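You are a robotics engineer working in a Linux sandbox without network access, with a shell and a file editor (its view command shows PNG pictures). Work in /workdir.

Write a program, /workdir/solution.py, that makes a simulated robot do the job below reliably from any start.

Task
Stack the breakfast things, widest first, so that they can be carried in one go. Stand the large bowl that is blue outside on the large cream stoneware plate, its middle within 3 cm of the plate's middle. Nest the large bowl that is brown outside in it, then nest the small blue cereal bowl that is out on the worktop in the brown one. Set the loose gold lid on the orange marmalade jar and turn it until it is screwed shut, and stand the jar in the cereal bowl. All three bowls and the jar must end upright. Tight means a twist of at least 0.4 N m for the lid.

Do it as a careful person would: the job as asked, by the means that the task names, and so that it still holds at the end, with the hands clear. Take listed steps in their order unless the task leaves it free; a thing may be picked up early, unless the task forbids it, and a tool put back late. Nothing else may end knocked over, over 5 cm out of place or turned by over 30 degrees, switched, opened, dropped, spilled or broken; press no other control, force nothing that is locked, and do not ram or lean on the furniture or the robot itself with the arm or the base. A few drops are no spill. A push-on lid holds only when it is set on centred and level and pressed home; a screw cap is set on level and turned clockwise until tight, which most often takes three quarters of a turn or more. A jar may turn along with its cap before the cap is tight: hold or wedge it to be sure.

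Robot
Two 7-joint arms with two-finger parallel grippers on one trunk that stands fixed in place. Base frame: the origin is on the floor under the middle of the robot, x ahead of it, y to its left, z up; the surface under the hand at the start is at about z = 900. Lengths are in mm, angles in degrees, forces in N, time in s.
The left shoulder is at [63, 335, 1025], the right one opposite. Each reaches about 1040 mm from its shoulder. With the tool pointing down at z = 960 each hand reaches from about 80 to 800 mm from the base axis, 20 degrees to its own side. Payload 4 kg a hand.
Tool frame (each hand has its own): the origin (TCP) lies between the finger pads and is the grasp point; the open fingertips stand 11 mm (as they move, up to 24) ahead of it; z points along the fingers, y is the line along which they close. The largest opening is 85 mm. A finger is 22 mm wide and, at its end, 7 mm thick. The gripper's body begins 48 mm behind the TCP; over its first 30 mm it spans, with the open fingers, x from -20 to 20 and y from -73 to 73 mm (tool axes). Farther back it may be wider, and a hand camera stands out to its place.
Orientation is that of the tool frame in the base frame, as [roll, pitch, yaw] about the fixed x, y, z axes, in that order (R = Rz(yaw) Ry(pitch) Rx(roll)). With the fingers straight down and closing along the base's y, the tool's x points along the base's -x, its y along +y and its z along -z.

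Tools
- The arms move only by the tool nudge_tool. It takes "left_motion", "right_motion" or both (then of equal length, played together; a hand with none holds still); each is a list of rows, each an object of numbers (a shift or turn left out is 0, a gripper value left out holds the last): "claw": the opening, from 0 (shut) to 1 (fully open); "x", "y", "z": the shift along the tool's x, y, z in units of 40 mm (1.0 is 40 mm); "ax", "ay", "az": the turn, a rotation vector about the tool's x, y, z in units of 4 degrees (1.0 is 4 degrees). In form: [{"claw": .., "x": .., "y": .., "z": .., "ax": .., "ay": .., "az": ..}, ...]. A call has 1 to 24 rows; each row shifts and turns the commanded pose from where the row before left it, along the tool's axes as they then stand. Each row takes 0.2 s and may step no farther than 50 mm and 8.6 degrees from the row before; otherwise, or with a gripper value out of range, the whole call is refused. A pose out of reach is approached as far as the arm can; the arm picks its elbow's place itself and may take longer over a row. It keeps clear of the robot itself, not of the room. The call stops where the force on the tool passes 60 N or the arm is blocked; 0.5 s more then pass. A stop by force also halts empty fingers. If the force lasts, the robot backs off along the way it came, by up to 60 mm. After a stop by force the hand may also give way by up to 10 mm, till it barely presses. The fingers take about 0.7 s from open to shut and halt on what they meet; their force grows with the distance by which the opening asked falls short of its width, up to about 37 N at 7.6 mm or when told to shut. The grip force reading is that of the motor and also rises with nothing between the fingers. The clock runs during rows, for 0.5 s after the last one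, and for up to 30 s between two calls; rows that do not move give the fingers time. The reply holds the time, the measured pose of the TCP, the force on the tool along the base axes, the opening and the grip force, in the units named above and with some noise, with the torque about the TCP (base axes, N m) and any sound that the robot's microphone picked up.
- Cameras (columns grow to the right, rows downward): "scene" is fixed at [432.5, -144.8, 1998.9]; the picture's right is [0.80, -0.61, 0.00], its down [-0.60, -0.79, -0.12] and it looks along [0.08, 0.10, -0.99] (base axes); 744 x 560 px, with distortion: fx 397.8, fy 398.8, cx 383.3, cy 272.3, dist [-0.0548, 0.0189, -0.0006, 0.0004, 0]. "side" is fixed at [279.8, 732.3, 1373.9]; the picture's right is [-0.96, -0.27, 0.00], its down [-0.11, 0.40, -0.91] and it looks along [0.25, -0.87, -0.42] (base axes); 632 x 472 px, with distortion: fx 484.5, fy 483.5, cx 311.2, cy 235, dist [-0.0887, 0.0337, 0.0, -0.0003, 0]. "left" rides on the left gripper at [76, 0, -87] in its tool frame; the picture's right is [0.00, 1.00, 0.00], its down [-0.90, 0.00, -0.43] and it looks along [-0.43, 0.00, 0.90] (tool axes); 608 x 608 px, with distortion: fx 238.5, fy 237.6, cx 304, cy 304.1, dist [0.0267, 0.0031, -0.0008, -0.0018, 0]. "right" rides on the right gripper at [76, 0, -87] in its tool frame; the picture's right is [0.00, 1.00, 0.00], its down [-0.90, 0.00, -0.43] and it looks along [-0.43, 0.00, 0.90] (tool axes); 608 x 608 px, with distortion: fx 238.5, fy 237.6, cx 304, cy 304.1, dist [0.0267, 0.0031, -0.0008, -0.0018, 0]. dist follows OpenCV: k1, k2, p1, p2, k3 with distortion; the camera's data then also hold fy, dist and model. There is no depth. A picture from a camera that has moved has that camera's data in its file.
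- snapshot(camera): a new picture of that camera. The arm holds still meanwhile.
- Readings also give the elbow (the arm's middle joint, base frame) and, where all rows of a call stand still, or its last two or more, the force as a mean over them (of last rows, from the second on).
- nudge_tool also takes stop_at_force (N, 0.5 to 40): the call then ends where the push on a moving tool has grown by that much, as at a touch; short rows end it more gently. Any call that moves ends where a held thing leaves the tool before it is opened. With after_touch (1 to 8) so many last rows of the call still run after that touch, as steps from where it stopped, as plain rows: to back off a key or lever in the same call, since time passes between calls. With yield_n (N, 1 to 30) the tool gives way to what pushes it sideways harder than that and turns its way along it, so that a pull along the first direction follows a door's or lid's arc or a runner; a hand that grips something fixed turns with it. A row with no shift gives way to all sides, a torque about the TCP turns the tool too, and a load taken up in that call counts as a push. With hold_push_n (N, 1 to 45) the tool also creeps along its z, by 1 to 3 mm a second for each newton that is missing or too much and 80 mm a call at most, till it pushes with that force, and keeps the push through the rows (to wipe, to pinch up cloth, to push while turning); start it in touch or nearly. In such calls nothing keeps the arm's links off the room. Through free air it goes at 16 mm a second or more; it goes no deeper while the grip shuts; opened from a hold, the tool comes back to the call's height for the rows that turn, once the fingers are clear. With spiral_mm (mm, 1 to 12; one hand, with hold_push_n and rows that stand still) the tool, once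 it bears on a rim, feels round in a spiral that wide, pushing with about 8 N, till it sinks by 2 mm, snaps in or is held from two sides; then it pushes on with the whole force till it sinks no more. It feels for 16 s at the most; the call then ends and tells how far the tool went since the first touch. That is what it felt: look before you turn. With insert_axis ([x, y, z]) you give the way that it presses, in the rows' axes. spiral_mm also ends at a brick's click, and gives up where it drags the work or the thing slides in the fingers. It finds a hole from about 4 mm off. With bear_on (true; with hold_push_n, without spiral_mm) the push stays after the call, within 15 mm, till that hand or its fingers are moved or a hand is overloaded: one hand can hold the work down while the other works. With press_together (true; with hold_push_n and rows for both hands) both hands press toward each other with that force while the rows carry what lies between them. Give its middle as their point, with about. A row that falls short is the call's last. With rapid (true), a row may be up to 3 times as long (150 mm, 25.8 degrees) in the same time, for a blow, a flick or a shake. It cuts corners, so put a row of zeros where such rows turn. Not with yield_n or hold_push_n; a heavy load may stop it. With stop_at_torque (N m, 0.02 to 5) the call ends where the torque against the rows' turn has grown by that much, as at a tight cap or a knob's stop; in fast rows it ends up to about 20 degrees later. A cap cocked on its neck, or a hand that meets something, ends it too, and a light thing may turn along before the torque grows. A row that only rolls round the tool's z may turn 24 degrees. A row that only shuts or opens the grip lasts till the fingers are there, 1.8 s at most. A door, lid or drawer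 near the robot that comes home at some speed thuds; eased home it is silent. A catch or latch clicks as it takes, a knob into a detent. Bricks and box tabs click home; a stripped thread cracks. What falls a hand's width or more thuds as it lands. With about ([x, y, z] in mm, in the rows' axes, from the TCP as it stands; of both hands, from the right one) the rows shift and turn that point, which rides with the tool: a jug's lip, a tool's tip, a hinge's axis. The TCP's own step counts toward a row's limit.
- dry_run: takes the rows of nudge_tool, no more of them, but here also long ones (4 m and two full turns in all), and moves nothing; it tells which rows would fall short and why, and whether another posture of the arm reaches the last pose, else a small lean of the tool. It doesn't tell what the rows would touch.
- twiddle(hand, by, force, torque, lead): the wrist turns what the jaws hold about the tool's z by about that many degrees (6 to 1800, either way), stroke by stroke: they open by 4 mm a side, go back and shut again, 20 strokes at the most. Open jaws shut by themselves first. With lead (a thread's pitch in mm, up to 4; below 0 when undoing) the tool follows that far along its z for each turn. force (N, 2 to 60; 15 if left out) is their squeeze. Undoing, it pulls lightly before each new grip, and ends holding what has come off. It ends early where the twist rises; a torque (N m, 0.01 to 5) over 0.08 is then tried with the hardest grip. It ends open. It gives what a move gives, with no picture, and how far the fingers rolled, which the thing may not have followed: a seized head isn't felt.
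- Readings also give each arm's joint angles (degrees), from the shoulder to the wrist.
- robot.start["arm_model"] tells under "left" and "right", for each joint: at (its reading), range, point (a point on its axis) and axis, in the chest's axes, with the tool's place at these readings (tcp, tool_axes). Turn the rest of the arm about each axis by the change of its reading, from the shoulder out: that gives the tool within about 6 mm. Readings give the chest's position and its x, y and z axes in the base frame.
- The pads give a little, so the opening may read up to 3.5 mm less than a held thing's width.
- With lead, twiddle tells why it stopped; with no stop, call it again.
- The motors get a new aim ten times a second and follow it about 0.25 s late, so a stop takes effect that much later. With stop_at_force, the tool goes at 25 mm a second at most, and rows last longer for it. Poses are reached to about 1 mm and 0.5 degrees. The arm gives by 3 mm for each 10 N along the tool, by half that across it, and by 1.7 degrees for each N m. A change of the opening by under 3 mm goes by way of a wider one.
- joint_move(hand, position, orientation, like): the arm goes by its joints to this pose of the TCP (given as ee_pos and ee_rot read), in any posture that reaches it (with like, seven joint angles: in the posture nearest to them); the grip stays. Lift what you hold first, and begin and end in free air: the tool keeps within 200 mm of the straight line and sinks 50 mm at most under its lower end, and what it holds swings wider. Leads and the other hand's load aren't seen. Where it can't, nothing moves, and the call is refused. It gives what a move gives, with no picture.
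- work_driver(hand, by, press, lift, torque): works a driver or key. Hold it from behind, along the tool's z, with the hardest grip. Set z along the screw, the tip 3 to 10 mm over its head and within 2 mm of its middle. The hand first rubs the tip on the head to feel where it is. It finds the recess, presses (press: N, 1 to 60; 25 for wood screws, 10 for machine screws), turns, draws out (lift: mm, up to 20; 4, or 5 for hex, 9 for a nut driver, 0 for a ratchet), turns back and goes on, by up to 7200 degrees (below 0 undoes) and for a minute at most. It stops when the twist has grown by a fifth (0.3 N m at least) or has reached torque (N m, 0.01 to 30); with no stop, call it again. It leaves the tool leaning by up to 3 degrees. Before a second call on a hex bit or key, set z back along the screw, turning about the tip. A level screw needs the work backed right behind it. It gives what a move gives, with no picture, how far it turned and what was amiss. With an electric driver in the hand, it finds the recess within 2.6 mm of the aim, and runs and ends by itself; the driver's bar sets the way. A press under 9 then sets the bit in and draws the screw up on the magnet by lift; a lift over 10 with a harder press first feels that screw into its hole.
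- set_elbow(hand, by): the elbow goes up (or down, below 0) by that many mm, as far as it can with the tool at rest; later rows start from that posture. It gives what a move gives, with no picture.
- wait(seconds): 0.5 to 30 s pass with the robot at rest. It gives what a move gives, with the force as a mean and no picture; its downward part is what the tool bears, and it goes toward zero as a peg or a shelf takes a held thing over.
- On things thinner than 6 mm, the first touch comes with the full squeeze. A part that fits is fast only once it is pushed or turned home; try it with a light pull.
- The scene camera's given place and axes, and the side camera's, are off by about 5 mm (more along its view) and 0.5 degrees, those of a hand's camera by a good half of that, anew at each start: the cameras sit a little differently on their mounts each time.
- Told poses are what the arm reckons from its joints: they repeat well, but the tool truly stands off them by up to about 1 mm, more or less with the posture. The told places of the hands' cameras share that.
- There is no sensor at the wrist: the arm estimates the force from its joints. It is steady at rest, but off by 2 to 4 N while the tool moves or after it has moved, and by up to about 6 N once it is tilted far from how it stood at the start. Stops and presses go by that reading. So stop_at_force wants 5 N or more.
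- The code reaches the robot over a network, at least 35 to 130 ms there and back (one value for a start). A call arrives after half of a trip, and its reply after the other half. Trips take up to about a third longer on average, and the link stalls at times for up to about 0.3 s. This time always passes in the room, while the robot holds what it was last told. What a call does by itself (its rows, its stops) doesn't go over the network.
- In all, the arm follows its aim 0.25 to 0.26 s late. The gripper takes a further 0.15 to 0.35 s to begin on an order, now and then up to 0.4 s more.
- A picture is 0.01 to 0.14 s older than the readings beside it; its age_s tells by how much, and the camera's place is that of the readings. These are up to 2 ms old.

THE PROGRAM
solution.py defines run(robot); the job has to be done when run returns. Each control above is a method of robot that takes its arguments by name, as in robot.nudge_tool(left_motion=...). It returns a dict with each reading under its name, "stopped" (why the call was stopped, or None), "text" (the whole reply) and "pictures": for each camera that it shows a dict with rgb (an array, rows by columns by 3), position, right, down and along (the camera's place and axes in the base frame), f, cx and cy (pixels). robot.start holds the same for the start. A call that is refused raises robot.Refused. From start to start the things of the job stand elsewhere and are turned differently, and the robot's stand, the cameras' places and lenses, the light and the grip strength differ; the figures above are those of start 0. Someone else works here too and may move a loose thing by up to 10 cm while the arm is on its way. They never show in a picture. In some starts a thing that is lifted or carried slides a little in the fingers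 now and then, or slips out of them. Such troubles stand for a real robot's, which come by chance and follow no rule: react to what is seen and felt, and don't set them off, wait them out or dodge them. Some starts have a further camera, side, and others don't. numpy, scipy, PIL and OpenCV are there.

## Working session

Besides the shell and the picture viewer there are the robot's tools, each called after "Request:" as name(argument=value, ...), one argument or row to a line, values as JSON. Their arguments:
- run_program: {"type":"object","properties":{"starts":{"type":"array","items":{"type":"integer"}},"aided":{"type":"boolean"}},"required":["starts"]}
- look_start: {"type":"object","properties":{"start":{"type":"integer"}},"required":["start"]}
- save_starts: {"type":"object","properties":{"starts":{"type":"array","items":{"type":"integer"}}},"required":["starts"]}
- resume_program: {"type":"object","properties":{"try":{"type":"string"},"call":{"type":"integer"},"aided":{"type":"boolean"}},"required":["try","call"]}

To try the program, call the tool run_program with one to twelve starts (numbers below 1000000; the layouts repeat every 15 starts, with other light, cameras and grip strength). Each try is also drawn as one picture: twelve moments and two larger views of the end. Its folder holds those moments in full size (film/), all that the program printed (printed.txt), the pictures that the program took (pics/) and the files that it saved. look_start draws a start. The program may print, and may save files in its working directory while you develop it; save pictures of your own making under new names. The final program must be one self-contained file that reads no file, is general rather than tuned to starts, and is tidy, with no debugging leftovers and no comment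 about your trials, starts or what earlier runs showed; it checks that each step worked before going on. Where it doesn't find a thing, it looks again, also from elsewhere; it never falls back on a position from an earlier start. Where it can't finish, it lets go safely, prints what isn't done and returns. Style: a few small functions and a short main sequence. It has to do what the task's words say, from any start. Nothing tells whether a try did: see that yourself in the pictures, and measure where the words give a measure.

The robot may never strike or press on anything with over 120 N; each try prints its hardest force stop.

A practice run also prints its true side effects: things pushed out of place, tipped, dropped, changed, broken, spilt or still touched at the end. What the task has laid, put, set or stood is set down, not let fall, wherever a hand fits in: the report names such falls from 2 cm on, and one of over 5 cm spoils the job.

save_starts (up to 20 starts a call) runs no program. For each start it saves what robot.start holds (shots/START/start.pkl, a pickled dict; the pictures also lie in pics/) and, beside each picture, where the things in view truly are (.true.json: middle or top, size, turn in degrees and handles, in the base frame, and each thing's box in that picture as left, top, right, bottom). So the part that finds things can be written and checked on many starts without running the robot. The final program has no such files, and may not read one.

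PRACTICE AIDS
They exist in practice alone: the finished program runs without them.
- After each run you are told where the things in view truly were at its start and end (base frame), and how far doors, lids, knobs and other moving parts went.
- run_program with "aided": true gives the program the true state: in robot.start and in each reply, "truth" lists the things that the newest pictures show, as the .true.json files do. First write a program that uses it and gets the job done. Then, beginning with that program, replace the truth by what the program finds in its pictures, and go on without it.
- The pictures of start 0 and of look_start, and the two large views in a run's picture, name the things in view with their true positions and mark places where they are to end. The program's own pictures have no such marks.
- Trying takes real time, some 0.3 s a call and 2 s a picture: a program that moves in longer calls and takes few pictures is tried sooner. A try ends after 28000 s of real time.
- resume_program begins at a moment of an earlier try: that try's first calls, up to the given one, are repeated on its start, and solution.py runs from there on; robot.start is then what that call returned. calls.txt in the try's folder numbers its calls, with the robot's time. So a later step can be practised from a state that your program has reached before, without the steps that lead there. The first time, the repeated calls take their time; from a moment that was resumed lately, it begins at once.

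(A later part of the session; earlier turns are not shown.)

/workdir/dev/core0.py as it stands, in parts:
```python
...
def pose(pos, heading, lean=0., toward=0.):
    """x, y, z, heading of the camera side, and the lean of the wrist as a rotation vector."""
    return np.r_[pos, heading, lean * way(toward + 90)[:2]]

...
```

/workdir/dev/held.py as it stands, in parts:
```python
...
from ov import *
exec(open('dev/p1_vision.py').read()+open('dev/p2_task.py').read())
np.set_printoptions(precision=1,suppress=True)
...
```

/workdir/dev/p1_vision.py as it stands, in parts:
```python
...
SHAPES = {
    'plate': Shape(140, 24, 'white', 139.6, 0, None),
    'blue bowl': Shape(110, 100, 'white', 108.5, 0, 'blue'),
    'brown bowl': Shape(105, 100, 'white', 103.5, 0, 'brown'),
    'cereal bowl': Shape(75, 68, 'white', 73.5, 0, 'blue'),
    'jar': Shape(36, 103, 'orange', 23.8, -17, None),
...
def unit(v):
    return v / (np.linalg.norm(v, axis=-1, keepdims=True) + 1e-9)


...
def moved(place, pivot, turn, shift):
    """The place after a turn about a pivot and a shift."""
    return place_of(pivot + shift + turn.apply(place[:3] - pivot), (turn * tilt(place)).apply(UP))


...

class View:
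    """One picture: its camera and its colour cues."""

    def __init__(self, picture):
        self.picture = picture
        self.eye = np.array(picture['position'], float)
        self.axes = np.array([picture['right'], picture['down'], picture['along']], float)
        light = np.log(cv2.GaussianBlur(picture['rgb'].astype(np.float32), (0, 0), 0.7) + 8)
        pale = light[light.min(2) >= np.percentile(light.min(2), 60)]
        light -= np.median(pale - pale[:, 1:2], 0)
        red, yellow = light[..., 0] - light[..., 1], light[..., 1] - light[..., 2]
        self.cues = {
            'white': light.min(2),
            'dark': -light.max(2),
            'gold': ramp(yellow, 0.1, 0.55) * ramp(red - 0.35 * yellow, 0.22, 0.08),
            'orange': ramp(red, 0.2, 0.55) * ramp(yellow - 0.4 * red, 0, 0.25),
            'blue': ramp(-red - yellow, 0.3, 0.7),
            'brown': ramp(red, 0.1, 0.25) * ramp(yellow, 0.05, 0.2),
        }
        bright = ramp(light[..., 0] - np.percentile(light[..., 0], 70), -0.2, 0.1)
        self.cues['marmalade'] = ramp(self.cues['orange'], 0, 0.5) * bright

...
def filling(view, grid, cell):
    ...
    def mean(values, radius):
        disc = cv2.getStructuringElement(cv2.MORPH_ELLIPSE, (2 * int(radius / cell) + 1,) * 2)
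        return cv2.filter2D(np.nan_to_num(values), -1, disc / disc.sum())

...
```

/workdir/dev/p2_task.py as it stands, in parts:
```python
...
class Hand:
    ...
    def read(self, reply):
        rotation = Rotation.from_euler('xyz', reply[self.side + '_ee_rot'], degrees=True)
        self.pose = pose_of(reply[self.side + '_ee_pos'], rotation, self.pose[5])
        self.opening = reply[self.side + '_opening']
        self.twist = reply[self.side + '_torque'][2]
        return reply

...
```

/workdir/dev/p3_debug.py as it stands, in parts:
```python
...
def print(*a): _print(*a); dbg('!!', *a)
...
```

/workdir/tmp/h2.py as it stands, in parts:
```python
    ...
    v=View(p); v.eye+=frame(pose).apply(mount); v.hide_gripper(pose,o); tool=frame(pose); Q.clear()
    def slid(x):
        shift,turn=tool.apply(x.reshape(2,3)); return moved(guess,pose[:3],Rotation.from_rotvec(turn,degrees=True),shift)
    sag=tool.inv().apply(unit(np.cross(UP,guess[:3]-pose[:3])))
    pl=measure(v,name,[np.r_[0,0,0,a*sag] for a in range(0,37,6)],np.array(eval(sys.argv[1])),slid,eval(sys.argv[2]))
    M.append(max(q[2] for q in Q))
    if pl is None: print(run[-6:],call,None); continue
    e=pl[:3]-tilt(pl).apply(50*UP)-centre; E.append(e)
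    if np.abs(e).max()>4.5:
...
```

View /workdir/tmp/a.png

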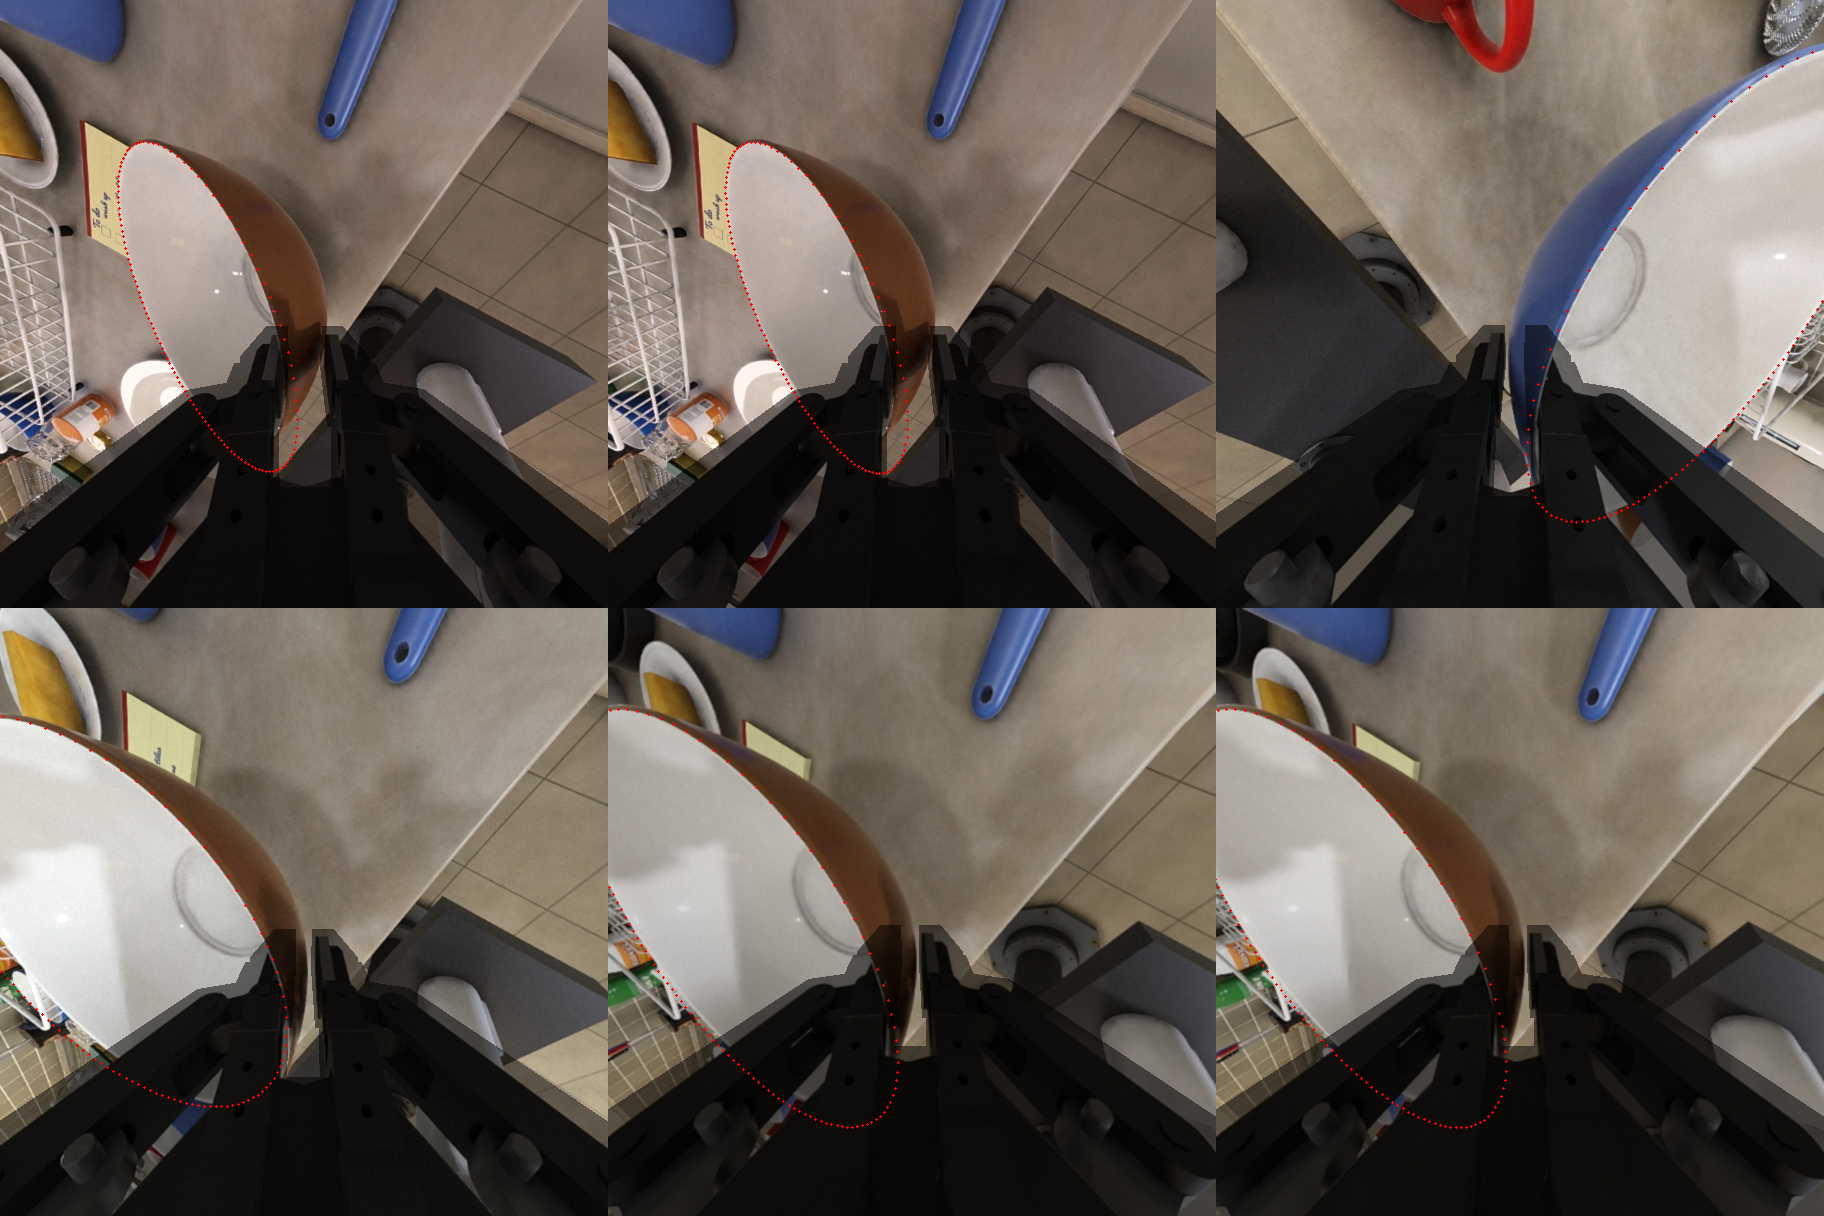

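```bash
cd /workdir && python3 - <<'E'
s=open('dev/p1_vision.py').read()
def rep(a,b):
    global s
    assert a in s,a
    s=s.replace(a,b)
rep("'white': light.min(2),","'white': cv2.morphologyEx(light.min(2), cv2.MORPH_OPEN, disc(6)),")
rep('''class View:''','''def disc(radius):
    return cv2.getStructuringElement(cv2.MORPH_ELLIPSE, (2 * int(radius) + 1,) * 2)


class View:''')
rep('''        disc = cv2.getStructuringElement(cv2.MORPH_ELLIPSE, (2 * int(radius / cell) + 1,) * 2)
        return cv2.filter2D(np.nan_to_num(values), -1, disc / disc.sum())''','''        patch = disc(radius / cell)
        return cv2.filter2D(np.nan_to_num(values), -1, patch / patch.sum())''')
open('dev/p1_vision.py','w').write(s)
E
python3 tmp/h2.py "[1,1.5,5,4,3,5]" "(24,16,8,4,3)" & python3 tmp/h2.py "[1,1.5,8,5,3,5]" "(24,16,10,8,6,4,3)" > tmp/o2; wait; cat tmp/o2
```

```text
start1 #99 [-10.4  -2.   12.4] 25.5 25.0 [40. 22. 22. 36. 66. 65. 33.]
start1 #102 [-10.6  -2.1  13. ] 25.5 24.0 [31. 39. 22. 34. 37. 65. 33.]
start2 #9 [-5.9  1.3  4.4] 2.0 0.0 [68. 78. 46. 39. 27. 30. 35.]
start2 #12 [-5.7  1.2  4. ] 1.9 1.0 [75. 78. 51. 43. 28. 34. 34.]
start2 #25 [-5.1  1.9  3.5] 1.7 1.0 [74. 55. 53. 54. 38. 33. 37.]
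start2 #95 [-8.1 -0.6  5.7] 1.5 1.0 [75. 77. 75. 61. 38. 32. 30.]
start3 #118 [4.5 1.6 3. ] 3.3 1.0 [81. 48. 43. 37. 27. 34. 28.]
start4 #137 [-4.7 -2.6  3.1] 1.1 1.0 [87. 84. 46. 37. 48. 23. 17.]
start4 #140 [-4.8 -2.   3. ] 0.7 1.0 [82. 82. 46. 40. 45. 23. 17.]
start5 #123 [0.  1.7 4. ] 2.5 1.0 [77. 50. 50. 49. 27. 46. 18.]
start5 #126 [1.2 1.5 3.6] 2.6 1.0 [87. 50. 50. 48. 25. 45. 15.]
start6 #9 [-4.2 -0.8  2.9] 1.8 0.0 [81. 56. 51. 38. 30. 36. 35.]
start6 #12 [-4.8 -0.1  2.6] 1.5 1.0 [80. 51. 50. 37. 30. 34. 37.]
start6 #25 [-5.5  0.1  2.6] 0.5 1.0 [75. 45. 47. 41. 28. 38. 38.]
start6 #28 [-7.1 -0.6  3.6] 0.5 2.0 [71. 47. 56. 43. 27. 37. 32.]
start6 #57 [-5.1  2.6  3.8] 1.2 0.0 [82. 42. 52. 43. 34. 33. 24.]
start6 #60 [-4.4  2.6  4.1] 1.2 0.0 [80. 45. 44. 40. 35. 30. 11.]
start6 #119 None
start6 #122 [5.5 2.1 2.8] 3.9 1.0 [71. 46. 48. 44. 13. 26. 21.]
119 [-0.8 -0.5  1.4] [2.5 1.6 1.9] 0.4633650379020627 [0.65, 0.78, 0.92]
start1 #88 [-3.6  0.5  3. ] 0.5 2.0 [73. 75. 76. 77. 77. 39. 40.]
start1 #99 [-10.4  -2.   12.4] 25.5 25.0 [37. 23. 23. 35. 65. 66. 43.]
start1 #102 [-10.6  -2.1  13. ] 25.5 24.0 [39. 37. 24. 34. 36. 65. 64.]
start1 #118 [-4.2 -0.4  3.6] 0.8 1.0 [81. 81. 83. 49. 18. 27. 27.]
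start2 #9 [-5.9  1.4  4.5] 2.0 0.0 [71. 72. 78. 47. 45. 28. 28.]
start2 #12 [-5.6  1.2  4. ] 1.9 1.0 [78. 76. 76. 46. 49. 31. 32.]
start2 #25 [-5.1  1.9  3.5] 1.7 1.0 [72. 48. 48. 48. 50. 34. 34.]
start2 #95 [-8.2 -0.5  5.6] 1.7 1.0 [75. 75. 75. 68. 72. 30. 32.]
start4 #137 [-5.3 -2.7  3.3] 1.1 1.0 [87. 87. 87. 83. 50. 33. 16.]
start5 #126 [-0.4  1.4  4.1] 2.4 1.0 [79. 74. 47. 50. 49. 37. 23.]
start6 #9 [-4.2 -0.8  2.9] 1.8 0.0 [79. 69. 55. 72. 42. 35. 35.]
start6 #12 [-4.8 -0.1  2.6] 1.5 1.0 [80. 50. 70. 49. 44. 34. 34.]
start6 #25 [-5.7  0.2  2.7] 0.6 1.0 [78. 47. 45. 47. 47. 36. 38.]
start6 #28 [-7.1 -0.6  3.6] 0.5 2.0 [69. 46. 47. 48. 43. 33. 30.]
start6 #57 [-5.2  2.8  3.9] 1.3 0.0 [82. 48. 45. 47. 42. 31. 14.]
start6 #60 [-4.7  3.3  4.5] 1.3 0.0 [87. 67. 67. 71. 62. 37. 25.]
start6 #119 [6.3 2.6 2.6] 4.2 1.0 [55. 76. 60. 52. 57. 28. 23.]
start6 #122 [7.5 2.3 2.1] 4.5 1.0 [79. 53. 56. 52. 13. 28. 27.]
120 [-1.  -0.5  1.4] [2.6 1.6 1.9] 0.566495285431544 [0.65, 0.79, 0.92]
```

```bash
cd /workdir && sed -i "s/'white': cv2.morphologyEx(light.min(2), cv2.MORPH_OPEN, disc(6)),/'white': light.min(2),/" dev/p1_vision.py && python3 - <<'E'
s=open('tmp/h2.py').read()
s=s.replace("moved(guess,pose[:3],","moved(guess,rim,").replace("    def slid","    inward=unit((guess[:3]-pose[:3])*[1,1,0]); rim=guess[:3]-SHAPES[name].edge*inward; dy=np.sign(tool.inv().apply(inward)[1])*(o/2-0.5)-tool.inv().apply(rim-pose[:3])[1]\n    def slid").replace("np.r_[0,0,0,a*sag]","np.r_[0,dy,0,a*sag]")
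s=s.replace("E.append(e)","E.append(e); b=max(Q,key=lambda q:q[2]+.3*q[1])[0]; Y.append(np.r_[o,(b[1]-dy)*np.sign(tool.inv().apply(inward)[1]),tool.inv().apply(rim-pose[:3])[2]+b[2]])").replace("M=[];","Y=[];M=[];")+"Y=np.array(Y)\nfor z in (-7,-13,-22,-32): k=abs(Y[:,2]-z)<3; print(z,k.sum(),Y[k,1].mean().round(1),Y[k,1].std().round(1))\n"
open('tmp/h2.py','w').write(s)
E
python3 tmp/h2.py "[1,1.5,5,4,3,5]" "(24,16,8,4,3)" & python3 tmp/h2.py "[1,.4,2,4,2,4]" "(24,16,10,8,6,4,3)" > tmp/o2; wait; cat tmp/o2
```

```text
start2 #12 [ 3.6 -1.6 -0.8] 0.5 1.0 [85. 59. 59. 55. 42. 32. 19.]
start2 #109 [ 3.9  2.6 -0.6] 3.3 2.0 [94. 60. 61. 27. 28. 27. 15.]
start4 #137 [-5.7 -2.9  3.3] 1.1 1.0 [84. 87. 43. 19. 30. 20. 17.]
start4 #140 [-6.4 -2.4  3.5] 0.9 1.0 [83. 80. 40. 23. 32. 21. 15.]
start5 #126 [1.6 1.6 3.5] 2.7 1.0 [87. 53. 42. 45. 24. 34. 34.]
start6 #94 [3.6 1.1 0.8] 3.4 1.0 [97. 97. 48. 49. 40. 43. 42.]
start6 #119 [7.9 2.2 2.2] 4.8 1.0 [77. 40. 40. 33. 26. 37. 23.]
start6 #122 [5.5 2.1 2.7] 3.8 1.0 [79. 49. 40. 39. 28. 38. 28.]
120 [ 0.7 -0.6  0.5] [1.8 1.6 1. ] 0.43777894775072734 [0.75, 0.87, 0.95]
-7 24 -1.5 0.9
-13 39 -1.6 0.3
-22 10 0.4 0.7
-32 16 0.9 0.9
start2 #109 [ 4.9  3.  -1. ] 3.6 2.0 [94. 91. 97. 20. 27. 27. 36.]
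start5 #123 [0.6 2.  3.7] 2.7 1.0 [90. 86. 86. 77. 37. 33. 33.]
start5 #126 [0.8 1.7 3.8] 2.6 1.0 [97. 53. 91. 69. 46. 35. 36.]
start6 #94 [3.9 1.3 0.6] 3.4 1.0 [100. 100.  49.  97.  48.  41.  41.]
120 [ 0.6 -0.6  0.4] [1.5 1.6 1. ] 0.5541712423165639 [0.83, 0.89, 0.96]
-7 22 -1.6 0.7
-13 42 -1.5 0.5
-22 7 0.0 0.2
-32 13 0.8 1.0
```

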